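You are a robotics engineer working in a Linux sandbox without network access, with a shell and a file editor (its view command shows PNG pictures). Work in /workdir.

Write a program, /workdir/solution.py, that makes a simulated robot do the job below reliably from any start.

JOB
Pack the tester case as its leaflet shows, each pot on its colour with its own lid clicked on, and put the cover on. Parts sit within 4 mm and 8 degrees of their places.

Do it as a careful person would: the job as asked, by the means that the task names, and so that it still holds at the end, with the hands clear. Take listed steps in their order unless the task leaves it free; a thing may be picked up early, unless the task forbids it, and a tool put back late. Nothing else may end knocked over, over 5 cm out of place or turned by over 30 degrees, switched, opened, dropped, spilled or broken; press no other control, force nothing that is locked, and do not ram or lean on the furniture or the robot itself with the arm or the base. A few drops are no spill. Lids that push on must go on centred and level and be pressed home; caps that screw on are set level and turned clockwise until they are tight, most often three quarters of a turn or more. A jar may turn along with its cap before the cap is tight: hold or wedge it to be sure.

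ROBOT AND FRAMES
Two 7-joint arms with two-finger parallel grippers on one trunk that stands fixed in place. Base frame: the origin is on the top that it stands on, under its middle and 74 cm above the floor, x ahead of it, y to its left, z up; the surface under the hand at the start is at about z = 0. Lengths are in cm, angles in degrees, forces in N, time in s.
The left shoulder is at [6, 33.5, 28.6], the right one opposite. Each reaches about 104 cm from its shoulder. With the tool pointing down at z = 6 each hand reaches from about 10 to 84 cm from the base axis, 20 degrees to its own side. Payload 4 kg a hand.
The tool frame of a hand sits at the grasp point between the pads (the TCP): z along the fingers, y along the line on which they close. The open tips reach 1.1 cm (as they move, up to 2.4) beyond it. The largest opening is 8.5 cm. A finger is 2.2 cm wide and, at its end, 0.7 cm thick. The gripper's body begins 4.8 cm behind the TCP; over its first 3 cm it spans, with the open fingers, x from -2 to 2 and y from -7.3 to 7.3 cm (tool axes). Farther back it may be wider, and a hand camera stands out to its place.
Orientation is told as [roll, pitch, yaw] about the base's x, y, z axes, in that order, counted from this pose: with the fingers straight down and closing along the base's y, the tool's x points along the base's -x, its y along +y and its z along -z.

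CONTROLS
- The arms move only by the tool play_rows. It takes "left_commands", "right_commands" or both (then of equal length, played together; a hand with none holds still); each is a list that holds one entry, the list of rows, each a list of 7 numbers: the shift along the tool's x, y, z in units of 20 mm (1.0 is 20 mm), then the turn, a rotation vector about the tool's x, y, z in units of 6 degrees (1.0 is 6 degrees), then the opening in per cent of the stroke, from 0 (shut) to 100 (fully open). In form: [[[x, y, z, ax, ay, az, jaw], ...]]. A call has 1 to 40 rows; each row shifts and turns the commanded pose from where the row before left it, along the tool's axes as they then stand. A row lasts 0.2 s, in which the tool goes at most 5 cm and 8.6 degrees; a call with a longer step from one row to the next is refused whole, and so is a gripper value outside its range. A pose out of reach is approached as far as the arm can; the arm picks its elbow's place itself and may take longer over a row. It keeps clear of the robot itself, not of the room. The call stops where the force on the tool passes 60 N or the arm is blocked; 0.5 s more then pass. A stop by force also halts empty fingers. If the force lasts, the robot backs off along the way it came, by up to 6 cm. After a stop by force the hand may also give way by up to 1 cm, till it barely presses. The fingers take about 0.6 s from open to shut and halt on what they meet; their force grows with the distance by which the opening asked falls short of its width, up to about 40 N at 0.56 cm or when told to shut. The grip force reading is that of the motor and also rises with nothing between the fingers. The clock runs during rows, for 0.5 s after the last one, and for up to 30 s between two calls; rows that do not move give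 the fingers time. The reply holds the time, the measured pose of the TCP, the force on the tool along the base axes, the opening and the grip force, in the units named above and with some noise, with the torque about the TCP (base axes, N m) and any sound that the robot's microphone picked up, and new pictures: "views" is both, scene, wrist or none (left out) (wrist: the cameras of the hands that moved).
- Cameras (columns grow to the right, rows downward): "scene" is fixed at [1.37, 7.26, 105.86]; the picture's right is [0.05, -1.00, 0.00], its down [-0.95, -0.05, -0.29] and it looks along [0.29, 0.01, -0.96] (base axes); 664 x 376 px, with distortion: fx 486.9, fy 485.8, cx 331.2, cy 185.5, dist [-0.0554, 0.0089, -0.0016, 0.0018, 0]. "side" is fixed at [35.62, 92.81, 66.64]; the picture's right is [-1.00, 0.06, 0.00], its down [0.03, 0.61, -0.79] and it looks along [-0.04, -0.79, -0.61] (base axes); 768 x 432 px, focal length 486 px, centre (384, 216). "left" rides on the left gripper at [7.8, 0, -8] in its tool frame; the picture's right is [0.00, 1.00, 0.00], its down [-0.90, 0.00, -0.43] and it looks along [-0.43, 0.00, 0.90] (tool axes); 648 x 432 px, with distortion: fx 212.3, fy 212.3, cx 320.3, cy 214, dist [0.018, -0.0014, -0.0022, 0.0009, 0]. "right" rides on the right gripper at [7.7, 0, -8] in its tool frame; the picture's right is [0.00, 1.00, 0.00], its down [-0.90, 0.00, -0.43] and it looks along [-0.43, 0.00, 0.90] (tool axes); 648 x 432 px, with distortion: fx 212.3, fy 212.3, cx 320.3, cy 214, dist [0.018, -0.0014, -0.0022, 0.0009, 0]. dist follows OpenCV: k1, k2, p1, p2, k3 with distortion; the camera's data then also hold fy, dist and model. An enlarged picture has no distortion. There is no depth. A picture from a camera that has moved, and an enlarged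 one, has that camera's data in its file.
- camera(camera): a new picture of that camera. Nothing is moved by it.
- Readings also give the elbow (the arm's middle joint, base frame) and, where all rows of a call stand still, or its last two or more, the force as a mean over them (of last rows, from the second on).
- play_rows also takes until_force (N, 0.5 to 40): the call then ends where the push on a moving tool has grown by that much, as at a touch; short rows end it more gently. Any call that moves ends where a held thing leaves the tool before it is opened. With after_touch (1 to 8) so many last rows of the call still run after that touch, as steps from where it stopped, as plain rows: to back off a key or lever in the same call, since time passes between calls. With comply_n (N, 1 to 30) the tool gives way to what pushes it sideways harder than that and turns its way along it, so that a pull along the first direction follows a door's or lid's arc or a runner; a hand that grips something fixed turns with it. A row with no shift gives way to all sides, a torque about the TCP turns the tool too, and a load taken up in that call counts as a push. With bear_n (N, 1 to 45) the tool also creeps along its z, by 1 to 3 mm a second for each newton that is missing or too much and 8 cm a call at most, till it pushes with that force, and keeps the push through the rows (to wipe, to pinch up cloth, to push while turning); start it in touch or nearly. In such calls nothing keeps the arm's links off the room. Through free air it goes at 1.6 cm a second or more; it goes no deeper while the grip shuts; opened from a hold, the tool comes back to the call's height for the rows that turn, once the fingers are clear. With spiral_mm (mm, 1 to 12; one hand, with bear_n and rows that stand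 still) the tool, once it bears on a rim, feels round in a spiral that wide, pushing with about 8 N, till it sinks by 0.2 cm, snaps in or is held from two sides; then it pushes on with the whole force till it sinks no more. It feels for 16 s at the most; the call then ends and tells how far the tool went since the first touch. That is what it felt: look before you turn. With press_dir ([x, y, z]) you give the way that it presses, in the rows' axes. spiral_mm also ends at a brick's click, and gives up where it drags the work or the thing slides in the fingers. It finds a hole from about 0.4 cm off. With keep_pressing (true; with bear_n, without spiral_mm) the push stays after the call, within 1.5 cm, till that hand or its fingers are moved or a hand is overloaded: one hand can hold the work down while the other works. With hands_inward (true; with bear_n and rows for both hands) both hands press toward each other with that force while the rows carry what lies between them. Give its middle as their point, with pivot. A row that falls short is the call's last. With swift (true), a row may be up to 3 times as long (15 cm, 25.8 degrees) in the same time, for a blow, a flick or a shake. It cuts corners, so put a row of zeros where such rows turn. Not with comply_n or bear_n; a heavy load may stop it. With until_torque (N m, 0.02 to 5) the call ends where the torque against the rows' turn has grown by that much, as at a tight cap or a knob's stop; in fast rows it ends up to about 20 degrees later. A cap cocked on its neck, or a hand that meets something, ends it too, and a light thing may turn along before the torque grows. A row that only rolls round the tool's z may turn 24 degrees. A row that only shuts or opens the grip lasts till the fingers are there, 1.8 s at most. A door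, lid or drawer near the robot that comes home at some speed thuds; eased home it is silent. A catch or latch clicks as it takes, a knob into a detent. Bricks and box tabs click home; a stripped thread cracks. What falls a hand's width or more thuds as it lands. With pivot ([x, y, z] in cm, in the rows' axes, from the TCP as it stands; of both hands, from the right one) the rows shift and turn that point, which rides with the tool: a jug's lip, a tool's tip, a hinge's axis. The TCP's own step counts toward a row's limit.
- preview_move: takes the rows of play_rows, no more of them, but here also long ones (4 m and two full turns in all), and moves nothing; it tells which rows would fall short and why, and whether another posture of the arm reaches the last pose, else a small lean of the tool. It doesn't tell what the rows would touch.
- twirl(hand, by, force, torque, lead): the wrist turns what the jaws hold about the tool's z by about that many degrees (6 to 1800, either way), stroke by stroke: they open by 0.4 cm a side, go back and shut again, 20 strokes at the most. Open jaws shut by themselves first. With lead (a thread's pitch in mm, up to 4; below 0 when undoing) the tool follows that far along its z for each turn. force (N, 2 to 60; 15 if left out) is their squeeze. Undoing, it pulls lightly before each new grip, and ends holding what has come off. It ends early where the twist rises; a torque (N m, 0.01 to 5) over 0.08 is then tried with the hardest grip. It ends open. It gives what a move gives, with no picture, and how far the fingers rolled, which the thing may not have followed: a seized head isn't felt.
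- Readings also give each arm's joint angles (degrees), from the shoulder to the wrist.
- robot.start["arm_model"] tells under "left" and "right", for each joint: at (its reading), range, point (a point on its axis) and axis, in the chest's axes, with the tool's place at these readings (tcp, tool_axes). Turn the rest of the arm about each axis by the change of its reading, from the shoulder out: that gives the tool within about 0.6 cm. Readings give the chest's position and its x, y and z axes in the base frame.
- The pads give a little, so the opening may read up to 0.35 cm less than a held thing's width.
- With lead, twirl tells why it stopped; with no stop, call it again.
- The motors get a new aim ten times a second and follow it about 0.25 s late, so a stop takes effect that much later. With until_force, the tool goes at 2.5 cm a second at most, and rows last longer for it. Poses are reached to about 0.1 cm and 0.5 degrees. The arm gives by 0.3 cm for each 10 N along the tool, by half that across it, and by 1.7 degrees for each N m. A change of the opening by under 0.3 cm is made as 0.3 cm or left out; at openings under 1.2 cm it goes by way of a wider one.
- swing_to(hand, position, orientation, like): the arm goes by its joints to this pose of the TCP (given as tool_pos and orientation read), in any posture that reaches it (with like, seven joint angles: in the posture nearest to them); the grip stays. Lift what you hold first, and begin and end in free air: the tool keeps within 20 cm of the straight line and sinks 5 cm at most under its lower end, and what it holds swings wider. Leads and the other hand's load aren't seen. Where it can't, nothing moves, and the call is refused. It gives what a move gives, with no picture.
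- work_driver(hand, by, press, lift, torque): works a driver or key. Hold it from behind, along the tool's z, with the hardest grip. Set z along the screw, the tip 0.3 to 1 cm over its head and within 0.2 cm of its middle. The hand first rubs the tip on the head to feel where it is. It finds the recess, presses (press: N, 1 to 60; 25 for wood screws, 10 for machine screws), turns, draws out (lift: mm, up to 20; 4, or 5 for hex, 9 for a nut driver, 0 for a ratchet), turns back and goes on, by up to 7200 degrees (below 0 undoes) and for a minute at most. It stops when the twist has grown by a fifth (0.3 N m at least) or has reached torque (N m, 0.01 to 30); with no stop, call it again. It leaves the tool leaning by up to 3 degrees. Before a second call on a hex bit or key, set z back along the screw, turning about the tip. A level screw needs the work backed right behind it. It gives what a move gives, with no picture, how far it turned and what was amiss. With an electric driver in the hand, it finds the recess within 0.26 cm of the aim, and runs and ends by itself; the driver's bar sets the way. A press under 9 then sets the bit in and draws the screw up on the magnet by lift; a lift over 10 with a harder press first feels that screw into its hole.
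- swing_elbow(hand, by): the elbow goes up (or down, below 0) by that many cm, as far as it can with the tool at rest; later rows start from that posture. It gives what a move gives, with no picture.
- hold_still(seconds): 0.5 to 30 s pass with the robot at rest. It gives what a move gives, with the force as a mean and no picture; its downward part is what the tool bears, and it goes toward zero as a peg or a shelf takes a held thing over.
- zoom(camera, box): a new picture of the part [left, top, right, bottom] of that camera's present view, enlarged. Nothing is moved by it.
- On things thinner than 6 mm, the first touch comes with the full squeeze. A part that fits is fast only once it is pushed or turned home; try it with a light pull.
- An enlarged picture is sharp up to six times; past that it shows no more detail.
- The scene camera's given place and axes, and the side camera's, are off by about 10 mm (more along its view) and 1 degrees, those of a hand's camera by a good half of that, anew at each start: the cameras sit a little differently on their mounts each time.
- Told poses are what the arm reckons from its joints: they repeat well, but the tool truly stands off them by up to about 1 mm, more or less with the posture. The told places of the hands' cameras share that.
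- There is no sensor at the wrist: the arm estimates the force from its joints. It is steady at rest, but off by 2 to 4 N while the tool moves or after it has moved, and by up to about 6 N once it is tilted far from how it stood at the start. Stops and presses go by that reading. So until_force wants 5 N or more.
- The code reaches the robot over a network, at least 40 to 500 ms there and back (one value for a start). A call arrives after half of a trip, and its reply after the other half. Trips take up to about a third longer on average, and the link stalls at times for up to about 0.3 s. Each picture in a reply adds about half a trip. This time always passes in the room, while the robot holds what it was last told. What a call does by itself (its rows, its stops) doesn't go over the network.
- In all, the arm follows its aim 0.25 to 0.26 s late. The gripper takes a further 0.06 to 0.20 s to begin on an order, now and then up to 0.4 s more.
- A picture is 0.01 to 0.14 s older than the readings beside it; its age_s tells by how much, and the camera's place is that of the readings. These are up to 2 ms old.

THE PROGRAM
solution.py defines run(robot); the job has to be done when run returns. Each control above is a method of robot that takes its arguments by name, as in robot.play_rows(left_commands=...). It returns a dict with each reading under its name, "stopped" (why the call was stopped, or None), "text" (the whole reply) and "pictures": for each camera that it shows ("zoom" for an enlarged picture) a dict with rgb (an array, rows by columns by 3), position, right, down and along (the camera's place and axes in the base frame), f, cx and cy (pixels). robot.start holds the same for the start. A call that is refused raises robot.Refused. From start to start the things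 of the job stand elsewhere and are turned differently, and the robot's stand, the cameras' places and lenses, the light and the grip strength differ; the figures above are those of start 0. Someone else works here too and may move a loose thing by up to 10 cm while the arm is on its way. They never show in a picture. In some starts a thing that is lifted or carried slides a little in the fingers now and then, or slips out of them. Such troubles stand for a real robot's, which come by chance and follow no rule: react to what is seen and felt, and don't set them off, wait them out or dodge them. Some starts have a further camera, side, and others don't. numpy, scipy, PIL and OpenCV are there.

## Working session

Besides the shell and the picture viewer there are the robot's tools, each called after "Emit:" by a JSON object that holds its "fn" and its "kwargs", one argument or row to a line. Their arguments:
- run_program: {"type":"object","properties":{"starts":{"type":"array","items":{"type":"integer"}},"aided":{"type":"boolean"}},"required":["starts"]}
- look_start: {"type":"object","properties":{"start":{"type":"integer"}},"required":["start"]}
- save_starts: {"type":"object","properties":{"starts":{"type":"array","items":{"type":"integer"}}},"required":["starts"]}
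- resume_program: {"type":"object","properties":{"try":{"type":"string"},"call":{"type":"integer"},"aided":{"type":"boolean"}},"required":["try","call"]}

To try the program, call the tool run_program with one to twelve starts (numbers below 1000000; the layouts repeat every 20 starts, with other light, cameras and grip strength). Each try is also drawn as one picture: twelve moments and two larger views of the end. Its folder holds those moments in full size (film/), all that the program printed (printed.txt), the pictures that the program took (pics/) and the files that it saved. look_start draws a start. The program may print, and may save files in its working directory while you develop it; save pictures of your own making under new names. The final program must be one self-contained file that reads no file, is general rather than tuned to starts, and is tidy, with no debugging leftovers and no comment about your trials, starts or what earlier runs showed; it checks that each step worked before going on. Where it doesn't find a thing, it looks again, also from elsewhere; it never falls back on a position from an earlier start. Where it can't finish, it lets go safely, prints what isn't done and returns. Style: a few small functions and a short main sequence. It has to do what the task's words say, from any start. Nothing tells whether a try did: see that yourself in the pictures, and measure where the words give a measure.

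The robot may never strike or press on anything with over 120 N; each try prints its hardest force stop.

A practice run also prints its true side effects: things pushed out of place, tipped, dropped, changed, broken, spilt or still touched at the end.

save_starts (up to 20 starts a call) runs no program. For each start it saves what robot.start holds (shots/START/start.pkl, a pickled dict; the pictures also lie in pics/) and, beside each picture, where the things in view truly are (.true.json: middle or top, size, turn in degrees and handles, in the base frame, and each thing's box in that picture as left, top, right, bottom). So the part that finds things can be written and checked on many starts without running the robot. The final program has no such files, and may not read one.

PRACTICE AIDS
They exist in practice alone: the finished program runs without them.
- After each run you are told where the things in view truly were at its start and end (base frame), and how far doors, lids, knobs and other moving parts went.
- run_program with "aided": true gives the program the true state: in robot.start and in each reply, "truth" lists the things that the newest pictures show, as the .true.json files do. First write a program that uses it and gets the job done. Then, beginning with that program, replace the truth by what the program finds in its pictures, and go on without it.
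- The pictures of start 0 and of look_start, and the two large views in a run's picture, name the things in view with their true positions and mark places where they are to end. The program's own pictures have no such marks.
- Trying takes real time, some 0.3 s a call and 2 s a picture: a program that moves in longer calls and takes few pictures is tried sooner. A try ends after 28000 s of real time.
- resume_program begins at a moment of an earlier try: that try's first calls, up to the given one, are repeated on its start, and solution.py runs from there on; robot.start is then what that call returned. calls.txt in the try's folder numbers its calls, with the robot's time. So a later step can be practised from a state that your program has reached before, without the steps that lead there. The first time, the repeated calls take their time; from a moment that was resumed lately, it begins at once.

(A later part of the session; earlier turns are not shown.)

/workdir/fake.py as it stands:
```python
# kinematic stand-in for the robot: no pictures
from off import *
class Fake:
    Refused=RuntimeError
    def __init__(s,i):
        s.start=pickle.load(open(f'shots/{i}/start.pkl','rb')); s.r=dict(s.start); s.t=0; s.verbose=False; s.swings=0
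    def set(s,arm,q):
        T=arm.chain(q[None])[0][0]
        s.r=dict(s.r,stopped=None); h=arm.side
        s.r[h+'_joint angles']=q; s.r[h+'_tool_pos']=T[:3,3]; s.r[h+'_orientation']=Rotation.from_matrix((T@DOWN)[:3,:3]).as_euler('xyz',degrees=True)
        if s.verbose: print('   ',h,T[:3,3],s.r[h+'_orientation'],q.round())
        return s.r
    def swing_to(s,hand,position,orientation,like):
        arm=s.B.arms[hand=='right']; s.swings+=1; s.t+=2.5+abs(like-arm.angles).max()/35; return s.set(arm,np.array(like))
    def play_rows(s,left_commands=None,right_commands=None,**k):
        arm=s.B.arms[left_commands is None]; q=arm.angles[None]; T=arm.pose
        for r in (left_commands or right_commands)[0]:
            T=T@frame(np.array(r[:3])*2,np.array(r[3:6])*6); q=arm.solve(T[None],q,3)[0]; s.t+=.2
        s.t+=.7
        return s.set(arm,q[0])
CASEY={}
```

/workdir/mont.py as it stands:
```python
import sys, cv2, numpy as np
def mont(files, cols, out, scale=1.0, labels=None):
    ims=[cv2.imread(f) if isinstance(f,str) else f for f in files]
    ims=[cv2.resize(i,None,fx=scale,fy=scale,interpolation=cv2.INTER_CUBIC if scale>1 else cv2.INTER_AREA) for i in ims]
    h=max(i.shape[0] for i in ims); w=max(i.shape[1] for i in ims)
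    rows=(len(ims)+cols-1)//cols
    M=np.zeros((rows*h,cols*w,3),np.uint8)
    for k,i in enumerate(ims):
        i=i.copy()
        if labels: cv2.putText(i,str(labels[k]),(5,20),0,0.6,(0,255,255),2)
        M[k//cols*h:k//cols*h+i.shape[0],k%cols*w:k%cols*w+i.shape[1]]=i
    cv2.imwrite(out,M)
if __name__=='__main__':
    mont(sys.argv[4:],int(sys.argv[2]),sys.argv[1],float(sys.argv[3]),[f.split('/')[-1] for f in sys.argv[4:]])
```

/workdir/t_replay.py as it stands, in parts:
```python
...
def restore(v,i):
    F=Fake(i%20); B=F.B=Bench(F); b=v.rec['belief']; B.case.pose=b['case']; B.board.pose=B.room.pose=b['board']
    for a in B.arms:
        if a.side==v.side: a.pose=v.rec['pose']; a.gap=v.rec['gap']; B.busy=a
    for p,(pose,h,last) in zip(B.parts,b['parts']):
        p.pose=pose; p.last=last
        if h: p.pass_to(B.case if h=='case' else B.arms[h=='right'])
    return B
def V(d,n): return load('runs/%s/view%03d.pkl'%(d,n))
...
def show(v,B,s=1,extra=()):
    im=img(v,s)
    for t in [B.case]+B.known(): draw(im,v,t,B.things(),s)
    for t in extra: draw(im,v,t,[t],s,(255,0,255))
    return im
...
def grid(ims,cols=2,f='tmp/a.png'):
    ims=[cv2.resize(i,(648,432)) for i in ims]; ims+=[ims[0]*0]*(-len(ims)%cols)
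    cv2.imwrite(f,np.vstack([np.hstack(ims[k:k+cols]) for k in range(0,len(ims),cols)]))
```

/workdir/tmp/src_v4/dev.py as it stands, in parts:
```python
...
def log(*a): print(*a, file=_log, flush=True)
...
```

Emit:
{"fn": "run_program", "kwargs": {
  "starts": [33,34,37,40,41,42],
  "aided": true
}}

```text
start 33: the program ran to its end; ended at 2386 s after 1047 calls; force stops 0; side effects: none; picture: runs/019_start33/film.png
truly, at the start (base frame, cm): red tester middle [18.9, -25.5, 2.4], turned -36.0 degrees; orange tester middle [16.6, 7.1, 2.0], turned 129.0 degrees; yellow tester middle [29.5, -26.3, 2.9], turned -135.0 degrees; green tester middle [7.7, 6.0, 2.0], turned -166.0 degrees; blue tester middle [35.7, -1.5, 2.9], turned -114.0 degrees; purple tester middle [21.9, -19.7, 2.9], turned 0.0 degrees; mini roller middle [46.8, 16.0, 3.4], turned -157.0 degrees; mini brush middle [45.7, 26.8, 1.5], turned -88.0 degrees; mini roller middle [47.0, 8.5, 3.4], turned -162.0 degrees; mini brush middle [50.1, 25.6, 1.5], turned 87.0 degrees; swatch book middle [48.2, 45.3, 1.6], turned -93.0 degrees; case cover middle [31.7, 44.3, 5.0], turned -90.0 degrees; red lid middle [45.9, -28.0, 1.2], turned -74.0 degrees; orange lid middle [43.1, -13.7, 1.5], turned -108.0 degrees; yellow lid middle [48.7, -3.7, 1.5], turned -90.0 degrees; green lid middle [35.9, -11.0, 1.5], turned 62.0 degrees
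truly, at the end (base frame, cm): red tester middle [38.7, 23.5, 3.9], turned 137.0 degrees; orange tester middle [38.6, 18.1, 3.9], turned -96.0 degrees; yellow tester middle [38.6, 12.6, 3.9], turned -41.0 degrees; green tester middle [33.2, 23.5, 3.9], turned -26.0 degrees; blue tester middle [33.2, 18.1, 3.9], turned 127.0 degrees; purple tester middle [33.2, 12.7, 3.9], turned -96.0 degrees; mini roller middle [33.2, 7.0, 4.4], turned 167.0 degrees; mini brush middle [24.1, 20.8, 3.9], turned -90.0 degrees; mini roller middle [38.6, 7.0, 4.4], turned -43.0 degrees; mini brush middle [24.1, 9.8, 3.9], turned -90.0 degrees; swatch book middle [28.2, 15.3, 4.0], turned -90.0 degrees; case cover middle [31.8, 15.2, 6.0], turned -90.0 degrees; red lid middle [38.7, 23.5, 5.7], turned 90.0 degrees; orange lid middle [38.6, 18.1, 5.7], turned 127.0 degrees; yellow lid middle [38.6, 12.6, 5.7], turned -170.0 degrees; green lid middle [33.2, 23.5, 5.7], turned -178.0 degrees
red pot: injected slip
orange pot: injected slip
orange pot: the right hand has no free way
orange pot: the right hand has no free way
orange pot: it is no longer there
blue pot: injected slip
purple pot: injected slip
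red lid: injected slip
red lid: the right hand has no free way
red lid: the left hand has no free way
orange lid: injected slip
blue lid: injected slip
roller: injected slip
failed [] tries [2, 7, 2, 1, 4, 3, 5, 2, 1, 1, 2, 1, 2, 1, 1, 1, 1, 1]

start 34: the program ran to its end; ended at 2122 s after 912 calls; force stops 0; side effects: none; picture: runs/019_start34/film.png
truly, at the start (base frame, cm): red tester middle [23.1, -35.2, 2.9], turned 165.0 degrees; orange tester middle [21.2, -14.2, 2.9], turned -117.0 degrees; yellow tester middle [27.1, -12.3, 2.9], turned 16.0 degrees; green tester middle [19.1, -22.2, 2.4], turned -13.0 degrees; blue tester middle [32.7, -13.7, 2.9], turned -81.0 degrees; purple tester middle [13.2, -19.6, 2.0], turned 73.0 degrees; mini roller middle [51.3, -8.7, 3.4], turned 84.0 degrees; mini brush middle [37.1, 21.6, 1.5], turned 160.0 degrees; mini roller middle [51.5, 4.9, 3.4], turned 61.0 degrees; mini brush middle [48.4, 25.2, 1.5], turned -90.0 degrees; swatch book middle [47.9, 45.0, 1.6], turned 78.0 degrees; case cover middle [28.9, 42.2, 4.9], turned -160.0 degrees; red lid middle [45.8, -38.2, 1.2], turned -64.0 degrees; orange lid middle [50.1, -21.9, 1.5], turned 180.0 degrees; yellow lid middle [48.7, -13.7, 1.5], turned -90.0 degrees; green lid middle [38.4, -32.1, 1.5], turned 0.0 degrees
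truly, at the end (base frame, cm): red tester middle [38.8, 13.6, 3.9], turned 77.0 degrees; orange tester middle [38.7, 8.2, 3.9], turned 94.0 degrees; yellow tester middle [38.6, 2.8, 3.9], turned 175.0 degrees; green tester middle [33.4, 13.8, 3.9], turned 57.0 degrees; blue tester middle [33.3, 8.3, 3.9], turned -70.0 degrees; purple tester middle [33.2, 3.0, 3.9], turned -75.0 degrees; mini roller middle [38.4, -2.9, 4.4], turned 72.0 degrees; mini brush middle [24.0, 0.3, 3.9], turned -92.0 degrees; mini roller middle [41.3, -12.7, 2.4], turned 4.0 degrees; mini brush middle [24.3, 11.2, 3.9], turned -92.0 degrees; swatch book middle [28.1, 5.6, 4.0], turned -91.0 degrees; case cover middle [31.8, 5.6, 6.0], turned -91.0 degrees; red lid middle [38.8, 13.6, 5.7], turned 157.0 degrees; orange lid middle [38.7, 8.2, 5.7], turned -143.0 degrees; yellow lid middle [38.6, 2.8, 5.7], turned -73.0 degrees; green lid middle [33.4, 13.8, 5.7], turned -90.0 degrees
red pot: the left hand has no free way
orange pot: injected slip
yellow pot: injected slip
green pot: injected slip
purple pot: injected slip
red lid: the fingers did not close on it
yellow lid: injected slip
green lid: injected slip
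blue lid: injected slip
purple lid: injected slip
purple lid: the fingers did not close on it
roller: the right hand did not get through: stopped in row 4 (right hand): the held thing left the tool; the commanded pose is now the measured one
roller: injected slip
roller: it is no longer there
roller: it is no longer there
roller: it is no longer there
roller: it is no longer there
roller: it is no longer there
roller: it is no longer there
swatch book: injected slip
swatch book: the fingers did not close on it
brush: injected slip
brush: injected slip
brush: no grip gets at it
failed ['roller'] tries [2, 2, 2, 2, 1, 2, 2, 1, 2, 3, 4, 3, 2, 7, 5, 2, 3, 1]

start 37: the program ran to its end; ended at 2077 s after 871 calls; force stops 0; side effects: none; picture: runs/019_start37/film.png
truly, at the start (base frame, cm): red tester middle [32.4, -28.9, 2.4], turned 8.0 degrees; orange tester middle [18.7, -2.1, 2.4], turned -118.0 degrees; yellow tester middle [8.0, -21.6, 2.0], turned 69.0 degrees; green tester middle [13.1, -10.5, 2.0], turned -120.0 degrees; blue tester middle [32.7, -4.9, 2.9], turned 24.0 degrees; purple tester middle [21.9, -13.8, 2.9], turned -38.0 degrees; mini roller middle [48.6, 16.2, 3.4], turned 22.0 degrees; mini brush middle [45.7, 26.8, 1.5], turned -88.0 degrees; mini roller middle [49.6, 9.6, 3.4], turned -123.0 degrees; mini brush middle [50.7, 26.8, 1.5], turned -93.0 degrees; swatch book middle [48.2, 45.3, 1.6], turned -93.0 degrees; case cover middle [27.2, 47.3, 5.0], turned 145.0 degrees; red lid middle [39.7, -19.4, 1.5], turned 165.0 degrees; orange lid middle [46.2, -25.6, 1.5], turned -45.0 degrees; yellow lid middle [48.4, -5.8, 1.5], turned -178.0 degrees; green lid middle [41.5, -9.6, 1.5], turned 142.0 degrees
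truly, at the end (base frame, cm): red tester middle [38.6, 23.9, 3.9], turned 170.0 degrees; orange tester middle [38.4, 18.5, 3.9], turned 39.0 degrees; yellow tester middle [38.3, 13.1, 3.9], turned -132.0 degrees; green tester middle [33.1, 24.0, 3.9], turned 100.0 degrees; blue tester middle [33.0, 18.6, 3.9], turned -122.0 degrees; purple tester middle [32.9, 13.2, 3.9], turned 17.0 degrees; mini roller middle [38.2, 7.4, 4.4], turned 14.0 degrees; mini brush middle [23.6, 10.6, 3.9], turned -92.0 degrees; mini roller middle [32.8, 7.5, 4.4], turned 11.0 degrees; mini brush middle [24.0, 21.4, 4.1], turned -92.0 degrees; swatch book middle [27.8, 16.0, 4.0], turned -91.0 degrees; case cover middle [31.6, 15.7, 6.0], turned -91.0 degrees; red lid middle [38.6, 23.9, 5.7], turned 87.0 degrees; orange lid middle [38.4, 18.5, 5.7], turned -134.0 degrees; yellow lid middle [38.3, 13.1, 5.7], turned -46.0 degrees; green lid middle [36.4, 29.4, 2.0], turned 135.0 degrees
orange pot: injected slip
orange pot: it is not to be seen
orange pot: it is not to be seen
blue pot: injected slip
purple pot: injected slip
orange lid: injected slip
yellow lid: injected slip
green lid: injected slip
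green lid: it does not stay in its place
blue lid: injected slip
purple lid: injected slip
roller: injected slip
roller: the fingers did not close on it
cover: injected slip
failed ['green lid'] tries [1, 4, 2, 1, 2, 2, 1, 2, 2, 7, 2, 2, 1, 3, 1, 1, 1, 2]

start 40: the program ran to its end; ended at 3364 s after 1402 calls; force stops 0; side effects: none; picture: runs/019_start40/film.png
truly, at the start (base frame, cm): red tester middle [32.7, -11.7, 2.9], turned -72.0 degrees; orange tester middle [10.4, 15.1, 2.0], turned -40.0 degrees; yellow tester middle [13.6, -23.1, 2.0], turned -15.0 degrees; green tester middle [9.1, 2.3, 2.0], turned 30.0 degrees; blue tester middle [35.6, -1.6, 2.9], turned 72.0 degrees; purple tester middle [14.5, -13.7, 2.0], turned -28.0 degrees; mini roller middle [51.5, 10.0, 3.4], turned 137.0 degrees; mini brush middle [45.7, 26.8, 1.5], turned -88.0 degrees; mini roller middle [45.0, 1.9, 3.4], turned -4.0 degrees; mini brush middle [50.7, 26.8, 1.5], turned -93.0 degrees; swatch book middle [45.0, 46.1, 1.6], turned -36.0 degrees; case cover middle [27.5, 45.0, 5.0], turned 92.0 degrees; red lid middle [33.3, -22.0, 1.5], turned -25.0 degrees; orange lid middle [42.5, -25.4, 1.5], turned -161.0 degrees; yellow lid middle [43.1, -4.3, 1.5], turned -92.0 degrees; green lid middle [44.5, -10.6, 1.5], turned 51.0 degrees
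truly, at the end (base frame, cm): red tester middle [38.7, 22.8, 3.9], turned 6.0 degrees; orange tester middle [38.4, 17.4, 3.9], turned -101.0 degrees; yellow tester middle [38.1, 12.0, 3.9], turned -127.0 degrees; green tester middle [33.3, 23.1, 3.9], turned -11.0 degrees; blue tester middle [47.1, 11.3, 2.9], turned 135.0 degrees; purple tester middle [33.1, -2.6, 2.9], turned 77.0 degrees; mini roller middle [37.7, 6.3, 4.4], turned 176.0 degrees; mini brush middle [24.0, 21.0, 3.9], turned -93.0 degrees; mini roller middle [32.3, 6.7, 4.4], turned 75.0 degrees; mini brush middle [32.8, 13.0, 3.9], turned -92.0 degrees; swatch book middle [27.7, 15.3, 4.0], turned -93.0 degrees; case cover middle [31.5, 15.0, 6.0], turned 86.0 degrees; red lid middle [38.7, 22.8, 5.7], turned -92.0 degrees; orange lid middle [38.4, 17.4, 5.7], turned -95.0 degrees; yellow lid middle [38.1, 12.0, 5.7], turned 134.0 degrees; green lid middle [33.3, 23.1, 5.7], turned -88.0 degrees
red pot: injected slip
green pot: injected slip
purple pot: injected slip
red lid: stopped (right hand): the held thing left the tool; the commanded pose is now the measured one
green lid: injected slip
green lid: stopped (right hand): the held thing left the tool; the commanded pose is now the measured one
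blue lid: injected slip
blue lid: no grip gets at it
blue lid: no grip gets at it
blue pot: it does not go in
blue lid: no grip gets at it
blue lid: no grip gets at it
blue lid: no grip gets at it
blue lid: no grip gets at it
swatch book: injected slip
swatch book: it is no longer there
swatch book: it is no longer there
swatch book: injected slip
swatch book: injected slip
brush: injected slip
brush: the fingers did not close on it
brush: injected slip
brush: no grip gets at it
brush: no grip gets at it
brush: no grip gets at it
brush: no grip gets at it
brush: no grip gets at it
brush: no grip gets at it
failed ['blue pot', 'blue lid', 'purple pot', 'purple lid', 'brush'] tries [2, 1, 1, 2, 7, 7, 2, 1, 1, 6, 7, 0, 1, 7, 6, 4, 7, 1]

start 41: the program ran to its end; ended at 2134 s after 832 calls; force stops 0; side effects: none; picture: runs/019_start41/film.png
truly, at the start (base frame, cm): red tester middle [25.3, -26.1, 2.9], turned 49.0 degrees; orange tester middle [9.9, -7.7, 2.0], turned -68.0 degrees; yellow tester middle [31.4, -24.1, 2.9], turned -21.0 degrees; green tester middle [21.9, -3.4, 2.9], turned 174.0 degrees; blue tester middle [36.4, -4.7, 2.9], turned 161.0 degrees; purple tester middle [12.7, 17.2, 2.0], turned 154.0 degrees; mini roller middle [48.2, 13.3, 3.4], turned -90.0 degrees; mini brush middle [45.7, 26.8, 1.5], turned -88.0 degrees; mini roller middle [48.2, 6.3, 3.4], turned -90.0 degrees; mini brush middle [50.7, 26.8, 1.5], turned -93.0 degrees; swatch book middle [50.6, 42.4, 1.6], turned 85.0 degrees; case cover middle [27.9, 50.0, 5.0], turned 47.0 degrees; red lid middle [38.3, -22.0, 1.5], turned -123.0 degrees; orange lid middle [36.0, -15.8, 1.5], turned 91.0 degrees; yellow lid middle [50.1, 0.8, 1.5], turned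 26.0 degrees; green lid middle [43.3, -28.3, 1.2], turned 16.0 degrees
truly, at the end (base frame, cm): red tester middle [38.7, 23.5, 3.9], turned -85.0 degrees; orange tester middle [38.8, 18.2, 3.9], turned 84.0 degrees; yellow tester middle [38.7, 12.7, 3.9], turned -76.0 degrees; green tester middle [33.4, 23.6, 3.9], turned -102.0 degrees; blue tester middle [33.3, 18.2, 3.9], turned -4.0 degrees; purple tester middle [33.4, 12.8, 3.9], turned -19.0 degrees; mini roller middle [38.8, 7.0, 4.4], turned -175.0 degrees; mini brush middle [24.1, 9.8, 3.9], turned -90.0 degrees; mini roller middle [33.3, 7.0, 4.4], turned -43.0 degrees; mini brush middle [24.2, 20.7, 3.9], turned -90.0 degrees; swatch book middle [28.3, 15.3, 4.0], turned -90.0 degrees; case cover middle [31.9, 15.3, 6.0], turned 90.0 degrees; red lid middle [43.2, -18.7, 1.5], turned 136.0 degrees; orange lid middle [38.8, 18.2, 5.7], turned 124.0 degrees; yellow lid middle [38.7, 12.7, 5.7], turned -106.0 degrees; green lid middle [33.4, 23.6, 5.7], turned 2.0 degrees
orange pot: injected slip
blue pot: injected slip
blue pot: the left hand has no free way
purple pot: injected slip
purple pot: it cannot be made out in the fingers
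red lid: injected slip
red lid: the fingers did not close on it
orange lid: injected slip
green lid: the fingers did not close on it
purple lid: the fingers did not close on it
purple lid: the fingers did not close on it
roller: injected slip
roller: injected slip
swatch book: injected slip
brush: injected slip
brush: the fingers have no room there
cover: it is no longer there
cover: it is no longer there
failed ['red lid'] tries [1, 2, 1, 1, 3, 3, 7, 2, 1, 2, 1, 3, 2, 2, 2, 1, 3, 3]

start 42: the program ran to its end; ended at 1725 s after 756 calls; force stops 0; side effects: none; picture: runs/019_start42/film.png
truly, at the start (base frame, cm): red tester middle [22.0, -31.8, 2.9], turned -126.0 degrees; orange tester middle [7.0, 6.3, 2.0], turned -149.0 degrees; yellow tester middle [26.2, -18.6, 2.9], turned -135.0 degrees; green tester middle [18.0, -25.3, 2.9], turned -149.0 degrees; blue tester middle [29.3, -10.2, 2.9], turned -1.0 degrees; purple tester middle [13.9, -14.0, 2.4], turned 63.0 degrees; mini roller middle [43.2, 8.3, 3.4], turned -90.0 degrees; mini brush middle [29.8, 28.7, 1.5], turned 141.0 degrees; mini roller middle [41.6, 1.3, 3.4], turned 135.0 degrees; mini brush middle [45.7, 21.8, 1.5], turned -93.0 degrees; swatch book middle [43.2, 40.3, 1.6], turned -93.0 degrees; case cover middle [24.8, 46.2, 4.9], turned -173.0 degrees; red lid middle [43.8, -21.9, 1.5], turned -77.0 degrees; orange lid middle [28.1, -24.8, 1.5], turned 163.0 degrees; yellow lid middle [43.7, -8.7, 1.5], turned -90.0 degrees; green lid middle [34.3, -18.4, 1.5], turned -2.0 degrees
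truly, at the end (base frame, cm): red tester middle [33.6, 18.6, 3.9], turned -94.0 degrees; orange tester middle [33.6, 13.2, 3.9], turned 19.0 degrees; yellow tester middle [33.5, 7.8, 3.9], turned 102.0 degrees; green tester middle [28.2, 18.6, 3.9], turned -137.0 degrees; blue tester middle [28.2, 13.2, 3.9], turned 152.0 degrees; purple tester middle [28.2, 7.8, 3.9], turned -64.0 degrees; mini roller middle [47.8, 23.9, 2.4], turned 177.0 degrees; mini brush middle [21.7, 11.1, 5.3], turned -90.0 degrees; mini roller middle [41.6, 1.3, 3.4], turned 135.0 degrees; mini brush middle [45.7, 21.8, 1.5], turned -93.0 degrees; swatch book middle [23.2, 10.3, 4.0], turned -90.0 degrees; case cover middle [26.8, 10.4, 6.0], turned -90.0 degrees; red lid middle [33.6, 18.6, 5.7], turned 82.0 degrees; orange lid middle [33.6, 13.2, 5.7], turned -132.0 degrees; yellow lid middle [33.5, 7.8, 5.7], turned 94.0 degrees; green lid middle [28.2, 18.6, 5.7], turned 68.0 degrees
red pot: injected slip
orange pot: injected slip
green pot: injected slip
purple pot: injected slip
red lid: the fingers did not close on it
blue lid: injected slip
roller: injected slip
roller: no grip gets at it
roller: no grip gets at it
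roller: no grip gets at it
roller: no grip gets at it
roller: no grip gets at it
roller: no grip gets at it
roller: it is no longer there
roller: no grip gets at it
roller: no grip gets at it
roller: no grip gets at it
roller: no grip gets at it
roller: no grip gets at it
roller: no grip gets at it
swatch book: injected slip
swatch book: no grip gets at it
brush: no grip gets at it
brush: no grip gets at it
brush: no grip gets at it
brush: no grip gets at it
brush: no grip gets at it
brush: no grip gets at it
brush: injected slip
brush: no grip gets at it
brush: no grip gets at it
brush: no grip gets at it
brush: no grip gets at it
brush: no grip gets at it
brush: no grip gets at it
cover: injected slip
failed ['roller', 'roller', 'brush', 'brush'] tries [3, 2, 1, 2, 1, 2, 2, 1, 1, 1, 2, 1, 7, 7, 3, 7, 7, 2]
```

```bash
cd /workdir; cat > seg.sh <<'EOF'
#!/bin/bash
# seg.sh run "part name" [pattern] : compact log of the attempts for a part
awk -v p="PART $2 " '/^PART/{on=(index($0,p)==1)} on' runs/$1/log.txt | grep -E "${3:-^PART|DROPPED|TROUBLE|found|lost|check|proud|pressed|view}" | sed -E 's/ +/ /g; s/\[ /[/g; s/ hold .*//' | awk '/^ view/{printf "v%s ",$2; next} {print substr($0,1,140)}'
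EOF
chmod +x seg.sh; echo "== 41 red lid"; ./seg.sh 019_start41 "red lid"; echo "== 37 green lid";  ./seg.sh 019_start37 "green lid"
```

```text
== 41 red lid
PART red lid 0 [38.37 -22.03 1.5 0. 0. 67.22]
v84  found red lid 1.84 [38.46 -21.94 1.56] tilt 0.0 moved 0.14 TRUE-err [0.16 0.06 0.06] tilt 0/0
DROPPED red lid d 10.0 v 0.7 [9.62 0.12 8.42 0.29 -0.29 150.03]
TROUBLE injected slip
PART red lid 1 None
v85 v86  found red lid 1.49 [45.49 12.98 2.1 ] tilt 20.0 moved 7.90 TRUE-err [0.19 -0.02 -0.4 ] tilt 20/138
v87 v88  found red lid 1.15 [45.17 12.84 2.42] tilt 32.0 moved 0.47 TRUE-err [-0.13 -0.16 -0.08] tilt 32/138
TROUBLE the fingers did not close on it
PART red lid 2 None
v89 v90  found red lid 1.82 [45.69 11.86 1.52] tilt 180.0 moved 1.43 TRUE-err [0.09 -0.04 0.02] tilt 0/180
v91  found red lid 1.69 [45.76 11.83 1.51] tilt 180.0 moved 0.08 TRUE-err [0.16 -0.07 0.01] tilt 0/180
v92 v93 v94 v95  proud 0.3
PART red lid 3 [47.2 -10.61 1.8 -161.93 -78.25 -0.04]
v96  found red lid 1.79 [47.28 -10.7 1.63] tilt 180.0 moved 0.21 
v97 v98 v99 v100  proud 0.27
PART red lid 4 [29.29 -18.74 1.77 176.09 -36.94 0.09]
v101  found red lid 1.83 [29.32 -18.54 1.58] tilt 180.0 moved 0.27 TRUE-err [0.12 0.06 0.08] tilt 0/180
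v102 v103 v104 v105  proud 0.19
PART red lid 5 [43.25 -18.63 1.69 -117.22 136.47 -0.1 ]
v106  found red lid 1.83 [43.33 -18.71 1.58] tilt 180.0 moved 0.16 TRUE-err [0.13 -0.01 0.08] tilt 0/180
v107 v108 v109 v110  proud 0.21
PART red lid 6 [29.15 -18.62 1.71 77.31 -162.37 0.41]
v111  found red lid 1.83 [29.18 -18.7 1.55] tilt 180.0 moved 0.18 
v112 v113 v114 v115  proud 0.19
== 37 green lid
PART green lid 0 [41.36 -9.55 1.51 0. 0. 15.26]
v133  found green lid 1.82 [41.35 -9.55 1.54] tilt 0.0 moved 0.03 TRUE-err [-0.15 0.05 0.04] tilt 0/0
DROPPED green lid d 6.8 v 2.0 [3.33 6.36 8.34 0.56 -0.33 179.75]
TROUBLE injected slip
PART green lid 1 None
v134 v135  found green lid 1.77 [44.13 11.2 1.7 ] tilt 178.0 moved 15.51 TRUE-err [-0.17 0. 0.2 ] tilt 2/180
v136  found green lid 1.69 [43.87 11.1 1.95] tilt 15.0 moved 0.37 TRUE-err [-0.43 -0.1 0.45] tilt 15/180
v137  found roller 1.42 [49.42 9.53 3.43] tilt 0.0 moved 0.04 TRUE-err [-0.18 -0.07 0.03] tilt 0/0
v138 v139 v140 v141  proud 0.07
PART green lid 2 [43.87 11.1 1.95 -1.19 -14.62 16.03]
v142  found green lid 1.66 [44.39 11.22 2.03] tilt 163.0 moved 0.53 TRUE-err [0.09 0.02 0.53] tilt 17/180
v143  found green lid 1.7 [44.25 11.17 1.52] tilt 180.0 moved 0.53 TRUE-err [-0.05 -0.03 0.02] tilt 0/180
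 lost roller
v144  found green lid 1.85 [44.12 11.15 1.62] tilt 176.0 moved 0.17 TRUE-err [-0.18 -0.05 0.12] tilt 4/180
 found roller 1.48 [48.43 16.19 3.42] tilt 0.0 moved 0.08 TRUE-err [-0.17 -0.01 0.02] tilt 0/0
v145  found green lid 1.83 [44.3 11.09 1.69] tilt 174.0 moved 0.20 TRUE-err [-0. -0.11 0.19] tilt 6/180
v146  found green lid 1.8 [44.09 11.17 1.69] tilt 174.0 moved 0.22 TRUE-err [-0.21 -0.03 0.19] tilt 6/180
TROUBLE it does not stay in its place
PART green lid 3 [44.09 11.17 1.69 170.87 -53.68 -9.14]
v147  found green lid 1.78 [44.15 11.1 1.7 ] tilt 176.0 moved 0.10 TRUE-err [-0.15 -0.1 0.2 ] tilt 4/180
v148 v149 v150 v151  proud 0.17
PART green lid 4 [47.16 -8.58 1.68 159.55 82.96 0.15]
v152  found green lid 1.71 [47.13 -8.64 1.6 ] tilt 180.0 moved 0.10 
v153 v154 v155 v156  proud -0.18
PART green lid 5 [47.14 -8.66 2.64 -45.68 -110.69 119.66]
v157  found green lid 1.14 [47.04 -8.62 2.84] tilt 90.0 moved 0.23 TRUE-err [-0.06 -0.12 0.04] tilt 90/90
v158 v159 v160 v161  proud 0.7
v162 v163  proud 0.27
 pressed -0.26 -0.59 0
v164  check green lid 0.9 0.56 [3.23 10.01 5.78 -1.84 -1.19 -29.87] [1.4 8.2 5.7] [0.74 29.37 1. ]
PART green lid 6 [34.87 25.25 5.96 -1.84 -1.2 -29.59]
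v165  found green lid 1.82 [35.14 25.68 5.22] tilt 60.0 moved 0.90 TRUE-err [-0.16 -0.12 0.22] tilt 60/46
v166  found cover 1.58 [27.08 47.15 4.92] tilt 0.0 moved 0.24 TRUE-err [-0.12 -0.15 -0.08] tilt 0/0
v167 v168 v169 v170  proud 0.0
```

```bash
cd /workdir && python -c "
from t_replay import *
ims=[]
for d,n in (('019_start41',88),('019_start41',91),('019_start37',136),('019_start37',157),('019_start37',159),('019_start37',161),('019_start37',163),('019_start37',164),('019_start37',165)):
    v=V(d,n); ims.append(img(v))
grid(ims,3)"; sed -n '/^PART green lid 5/,/^PART green lid 6/p' runs/019_start37/log.txt | cut -c1-200
```

```text
PART green lid 5 [  47.14   -8.66    2.64  -45.68 -110.69  119.66]
  [558] 1346.9 play_ l n=3  [49.37, -4.86, 21.53] [0.1, 45.0, 59.7] F [-0.1, -1.9, 0.8] gap 4.21  
  [559] 1351.3 swing l n=0  [38.92, 65.34, 30.02] [0.0, 0.2, -179.8] F [1.5, -2.7, -0.6] gap 4.21  
  [560] 1352.3 play_ l n=2  [38.95, 65.31, 30.01] [0.0, -0.3, -179.9] F [0.6, -2.4, -1.2] gap 4.21  
  [561] 1360.9 swing r n=0  [44.92, -12.53, 13.52] [-0.7, 44.5, -120.4] F [-0.6, 1.1, -0.3] gap 6.75  
  [562] 1361.9 play_ r n=2  [44.95, -12.51, 11.92] [0.3, 44.3, -119.6] F [-1.6, 0.4, 1.3] gap 6.75  
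  view 157 green lid f=485
   found green lid 1.14 [47.04 -8.62  2.84] tilt 90.0 moved 0.23 TRUE-err [-0.06 -0.12  0.04] tilt 90/90
   look 2.0s missing []
  [564] 1365.7 play_ r n=2  [44.77, -12.38, 12.14] [-0.1, 44.7, -120.9] F [-1.4, 1.1, 0.8] gap 5.16  
  [565] 1370.0 play_ r n=6 {'until_force': 8} [45.92, -10.58, 4.01] [-0.1, 44.7, -120.8] F [-0.7, -0.4, 0.4] gap 5.16  
  [566] 1371.7 play_ r n=1  [45.93, -10.62, 4.03] [-0.1, 44.8, -120.9] F [-1.4, -0.3, 0.9] gap 3.73  
  [567] 1373.1 play_ r n=3  [46.0, -10.61, 10.89] [-0.1, 44.7, -120.9] F [-0.5, 1.7, -0.2] gap 3.73  
  [568] 1378.7 swing r n=0  [31.17, -15.66, 16.06] [-4.6, 10.6, -66.3] F [0.0, 1.5, 0.3] gap 3.73  
  [569] 1384.2 swing r n=0  [51.72, -7.06, 18.82] [7.2, -41.3, -13.3] F [-0.8, 0.6, 0.2] gap 3.73  
  [570] 1387.1 swing r n=0  [31.95, 22.68, 10.68] [0.3, -44.8, 45.1] F [-0.6, 1.3, 0.2] gap 3.73  
  [571] 1388.0 play_ r n=2  [32.1, 22.67, 10.69] [0.4, -44.8, 45.1] F [-0.4, 0.4, 0.6] gap 3.73  
  view 158 green lid f=212
  view 159 green lid f=1060
   sight  [ 0.14  0.06 -0.16] [ 1. -0. -0.] [ 0.96 52.96  0.94] TRUE-err [-0.12 -0.24  0.11] tilt 1/0
  [574] 1389.9 play_ r n=2 {'until_force': 8} [32.41, 22.64, 9.68] [0.9, -44.5, 45.2] F [-1.2, 1.2, -0.2] gap 3.73  
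  view 160 green lid f=212
  view 161 green lid f=1060
   sight  [ 0.   -0.01 -0.03] [-0.  0.  0.] [ 0.92 52.79  0.91] TRUE-err [-0.15 -0.28  0.11] tilt 0/0
  [577] 1393.3 play_ r n=12 {'until_force': 6} [32.44, 22.72, 8.82] [0.9, -44.4, 45.2] F [-1.1, 0.4, 0.6] gap 3.73 stopped in row 9 (right hand): the force on the tool changed by as much as was asked;
   spiral from 0.79 [32.44 22.72  8.82]
  [578] 1397.0 play_ r n=2 {'bear_n': 8} [33.35, 23.54, 8.73] [1.0, -44.4, 45.2] F [-1.5, 0.7, -0.1] gap 3.73 stopped in row 2 (right hand): it sank and bears again, or is held from two sides; the com
   proud 0.7 hold [   0.92   -0.02    2.27   85.73 -111.64  -35.65] [ 0.92 52.79  0.91] case [31.7  15.14  0.06  0.    0.    0.38] [ 0.84 14.94  1.  ]
  [579] 1398.0 play_ r n=2  [33.36, 23.52, 9.63] [1.0, -44.3, 45.2] F [-0.7, 0.2, -1.0] gap 3.73  
  [580] 1399.3 play_ r n=2 {'until_force': 8} [32.38, 22.68, 9.7] [0.6, -44.6, 45.0] F [-1.7, 0.2, 0.1] gap 3.73  
  view 162 green lid f=212
  view 163 green lid f=1065
   sight SLID [ 0.12  0.02 -0.13] [ 0. 10.  0.] [ 0.87 38.91  0.92] TRUE-err [-0.2  -0.36  0.14] tilt 10/9
  [583] 1404.5 play_ r n=13 {'until_force': 6} [32.34, 22.52, 8.6] [0.8, -54.3, 45.2] F [-0.8, 1.8, -0.3] gap 3.73 stopped in row 11 (right hand): the force on the tool changed by as much as was asked
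   spiral from 0.75 [32.34 22.52  8.6 ]
  [584] 1409.9 play_ r n=2 {'bear_n': 8} [34.16, 24.49, 8.12] [-0.1, -53.4, 45.5] F [-2.8, -0.3, 2.1] gap 3.73 stopped in row 2 (right hand): it sank and bears again, or is held from two sides; the co
   proud 0.27 hold [   1.05    0.01    2.14   79.99 -104.17  -41.65] [ 0.87 38.91  0.92] case [31.73 15.16  0.05  0.    0.    0.32] [ 0.75 14.82  1.  ]
  [585] 1410.9 play_ r n=1  [34.16, 24.51, 8.18] [-0.1, -53.5, 45.4] F [-2.8, 0.7, 2.2] gap 4.24  
  [586] 1412.2 play_ r n=4  [32.5, 22.75, 15.92] [0.0, -53.4, 45.4] F [-0.9, -0.6, -0.6] gap 4.24  
  [587] 1415.2 play_ r n=8  [33.05, 23.43, 13.81] [0.2, 0.0, 29.9] F [-1.0, 1.0, 0.5] gap 0.0  
  [588] 1418.7 play_ r n=10 {'until_force': 6} [33.17, 23.35, 8.55] [0.1, -0.1, 29.9] F [0.0, 2.0, 0.8] gap 0.0  
  [589] 1420.5 play_ r n=6 {'bear_n': 30} [33.23, 23.53, 8.22] [0.2, -0.3, 29.9] F [-3.5, -8.3, 29.9] gap 0.0  
   pressed -0.26 -0.59 0
  [590] 1421.6 play_ r n=3  [33.03, 23.24, 13.78] [0.0, 0.1, 30.0] F [-0.4, 1.9, 1.0] gap 0.0  
  view 164 green lid f=365
   check green lid 0.9 0.56 [  3.23  10.01   5.78  -1.84  -1.19 -29.87] [1.4 8.2 5.7] [ 0.74 29.37  1.  ]
PART green lid 6 [ 34.87  25.25   5.96  -1.84  -1.2  -29.59]
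```

View /workdir/tmp/a.png

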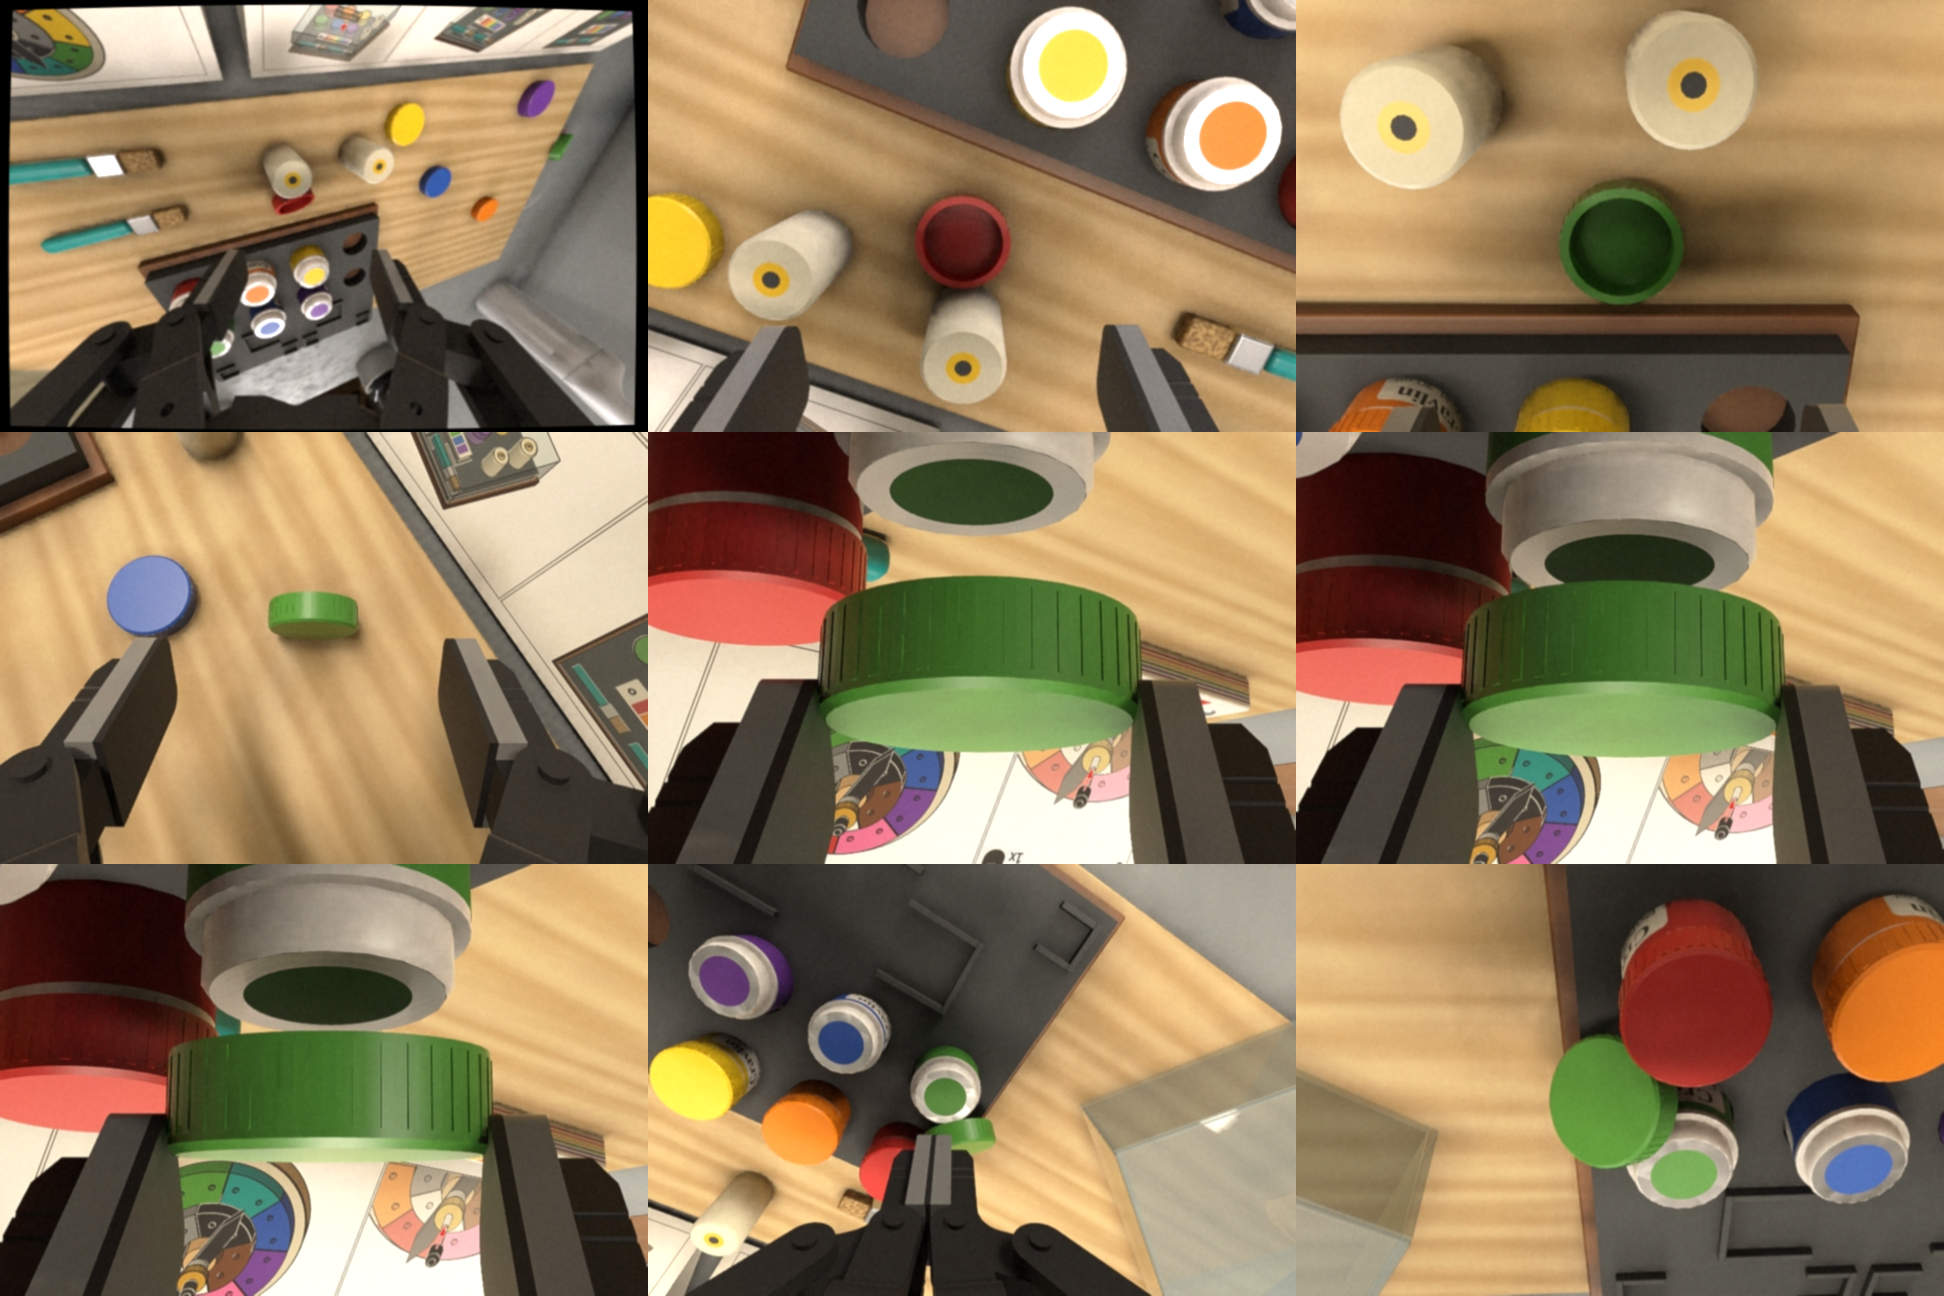

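```bash
cd /workdir && echo "== 34 roller"; ./seg.sh 019_start34 "roller" | tail -32; echo "== 42 roller";  ./seg.sh 019_start42 "roller" | head -22; ./seg.sh 019_start42 "roller" | grep -A12 "PART roller 0" | tail -13
```

```text
== 34 roller
v147 v148 v149 v150  proud -0.01
v151  check roller 1.38 0.96 [6.75 -8.21 4.43 1.03 -1.43 165.33] [6.8 -8.3 4.4] [0.81 29.34 1. ]
PART roller 0 [51.9 4.79 3.56 0.28 0.01 118.23]
v152  found roller 1.42 [52. 4.8 3.52] tilt 0.0 moved 0.10 TRUE-err [-0. 0.1 0.12] tilt 0/0
DROPPED roller d 5.1 v 1.3 [3.88 -9.11 10.23 0.52 0.09 -179.92]
TROUBLE injected slip
PART roller 1 None
v153 v154  found roller 1.28 [41.28 -12.73 2.49] tilt 90.0 moved 13.20 TRUE-err [-0.02 -0.03 0.09] tilt 90/90
v155  found cover 0.95 [42.65 -24.93 5.51] tilt 3.0 moved 40.34 TRUE-err [13.75 -67.13 0.61] tilt 3/3
v156  lost swatch book
TROUBLE it is no longer there
PART roller 2 None
v157 v158  found roller 1.3 [41.26 -12.66 2.4 ] tilt 90.0 moved 0.11 TRUE-err [-0.04 0.04 0. ] tilt 90/90
 lost cover
v159  found cover 0.94 [42.29 -25.19 5.22] tilt 2.0 moved 0.35 TRUE-err [13.39 -67.39 0.32] tilt 2/3
v160 TROUBLE it is no longer there
PART roller 3 None
v161 v162  found roller 1.26 [41.25 -12.73 2.44] tilt 90.0 moved 0.08 TRUE-err [-0.05 -0.03 0.04] tilt 90/90
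 lost cover
v163  found cover 0.94 [41.37 -25.63 5.81] tilt 3.0 moved 1.18 TRUE-err [12.47 -67.83 0.91] tilt 3/3
v164 TROUBLE it is no longer there
PART roller 4 None
v165 v166  found roller 1.4 [41.27 -12.73 2.48] tilt 90.0 moved 0.04 TRUE-err [-0.03 -0.03 0.08] tilt 90/90
 lost cover
v167  found cover 0.98 [40.56 -25.46 5.73] tilt 3.0 moved 0.83 TRUE-err [11.66 -67.66 0.83] tilt 3/3
v168 TROUBLE it is no longer there
PART roller 5 None
v169 v170  found roller 1.4 [41.27 -12.73 2.48] tilt 90.0 moved 0.01 TRUE-err [-0.03 -0.03 0.08] tilt 90/90
v171 v172 TROUBLE it is no longer there
PART roller 6 None
v173 v174  found roller 1.29 [41.28 -12.66 2.41] tilt 90.0 moved 0.10 TRUE-err [-0.02 0.04 0.01] tilt 90/90
v175 v176 TROUBLE it is no longer there
== 42 roller
PART roller 0 [43.16 8.32 3.4 0. 0. 142.41]
v110  found roller 1.38 [43.24 8.35 3.41] tilt 0.0 moved 0.09 TRUE-err [0.04 0.05 0.01] tilt 0/0
DROPPED roller d 16.9 v 3.6 [12.87 -0.9 10.18 0.24 0.36 -120.23]
TROUBLE injected slip
PART roller 1 None
v111 v112  found roller 1.39 [47.81 23.89 2.53] tilt 89.0 moved 18.23 TRUE-err [0.01 -0.01 0.13] tilt 89/90
TROUBLE no grip gets at it
PART roller 2 None
v113 v114  found roller 1.34 [47.83 23.9 2.41] tilt 92.0 moved 0.12 TRUE-err [0.03 0. 0.01] tilt 88/90
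TROUBLE no grip gets at it
PART roller 3 None
v115 v116  found roller 1.34 [47.82 23.92 2.49] tilt 91.0 moved 0.08 TRUE-err [0.02 0.02 0.09] tilt 89/90
TROUBLE no grip gets at it
PART roller 4 None
v117 v118  found roller 1.41 [47.84 23.87 2.51] tilt 90.0 moved 0.05 TRUE-err [0.04 -0.03 0.11] tilt 90/90
TROUBLE no grip gets at it
PART roller 5 None
v119 v120  found roller 1.41 [47.83 23.87 2.5 ] tilt 90.0 moved 0.01 TRUE-err [0.03 -0.03 0.1 ] tilt 90/90
TROUBLE no grip gets at it
PART roller 6 None
v121 v122  found roller 1.34 [47.83 23.87 2.45] tilt 89.0 moved 0.06 TRUE-err [0.03 -0.03 0.05] tilt 89/90
TROUBLE no grip gets at it
PART roller 0 [41.6 1.31 3.4 0. 0. 63.04]
v123  found roller 1.41 [41.57 1.28 3.42] tilt 0.0 moved 23.45 TRUE-err [-0.03 -0.02 0.02] tilt 0/0
v124 TROUBLE it is no longer there
PART roller 1 None
v125 v126  found roller 1.37 [47.82 23.97 2.4 ] tilt 89.0 moved 23.52 TRUE-err [0.02 0.07 -0. ] tilt 89/90
TROUBLE no grip gets at it
PART roller 2 None
v127 v128  found roller 1.35 [47.82 23.89 2.44] tilt 89.0 moved 0.09 TRUE-err [0.02 -0.01 0.04] tilt 89/90
TROUBLE no grip gets at it
PART roller 3 None
v129 v130  found roller 1.38 [47.79 23.75 2.17] tilt 84.0 moved 0.30 TRUE-err [-0.01 -0.15 -0.23] tilt 84/90
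TROUBLE no grip gets at it
PART roller 4 None
```

```bash
cd /workdir && python -c "
from t_replay import *
ims=[]
for d,n in (('019_start34',153),('019_start34',155),('019_start34',156),('019_start42',111),('019_start42',112),('019_start42',124)):
    v=V(d,n); ims.append(show(v,restore(v,int(d[-2:]))))
grid(ims,3)"
```

```text
(no output)
```

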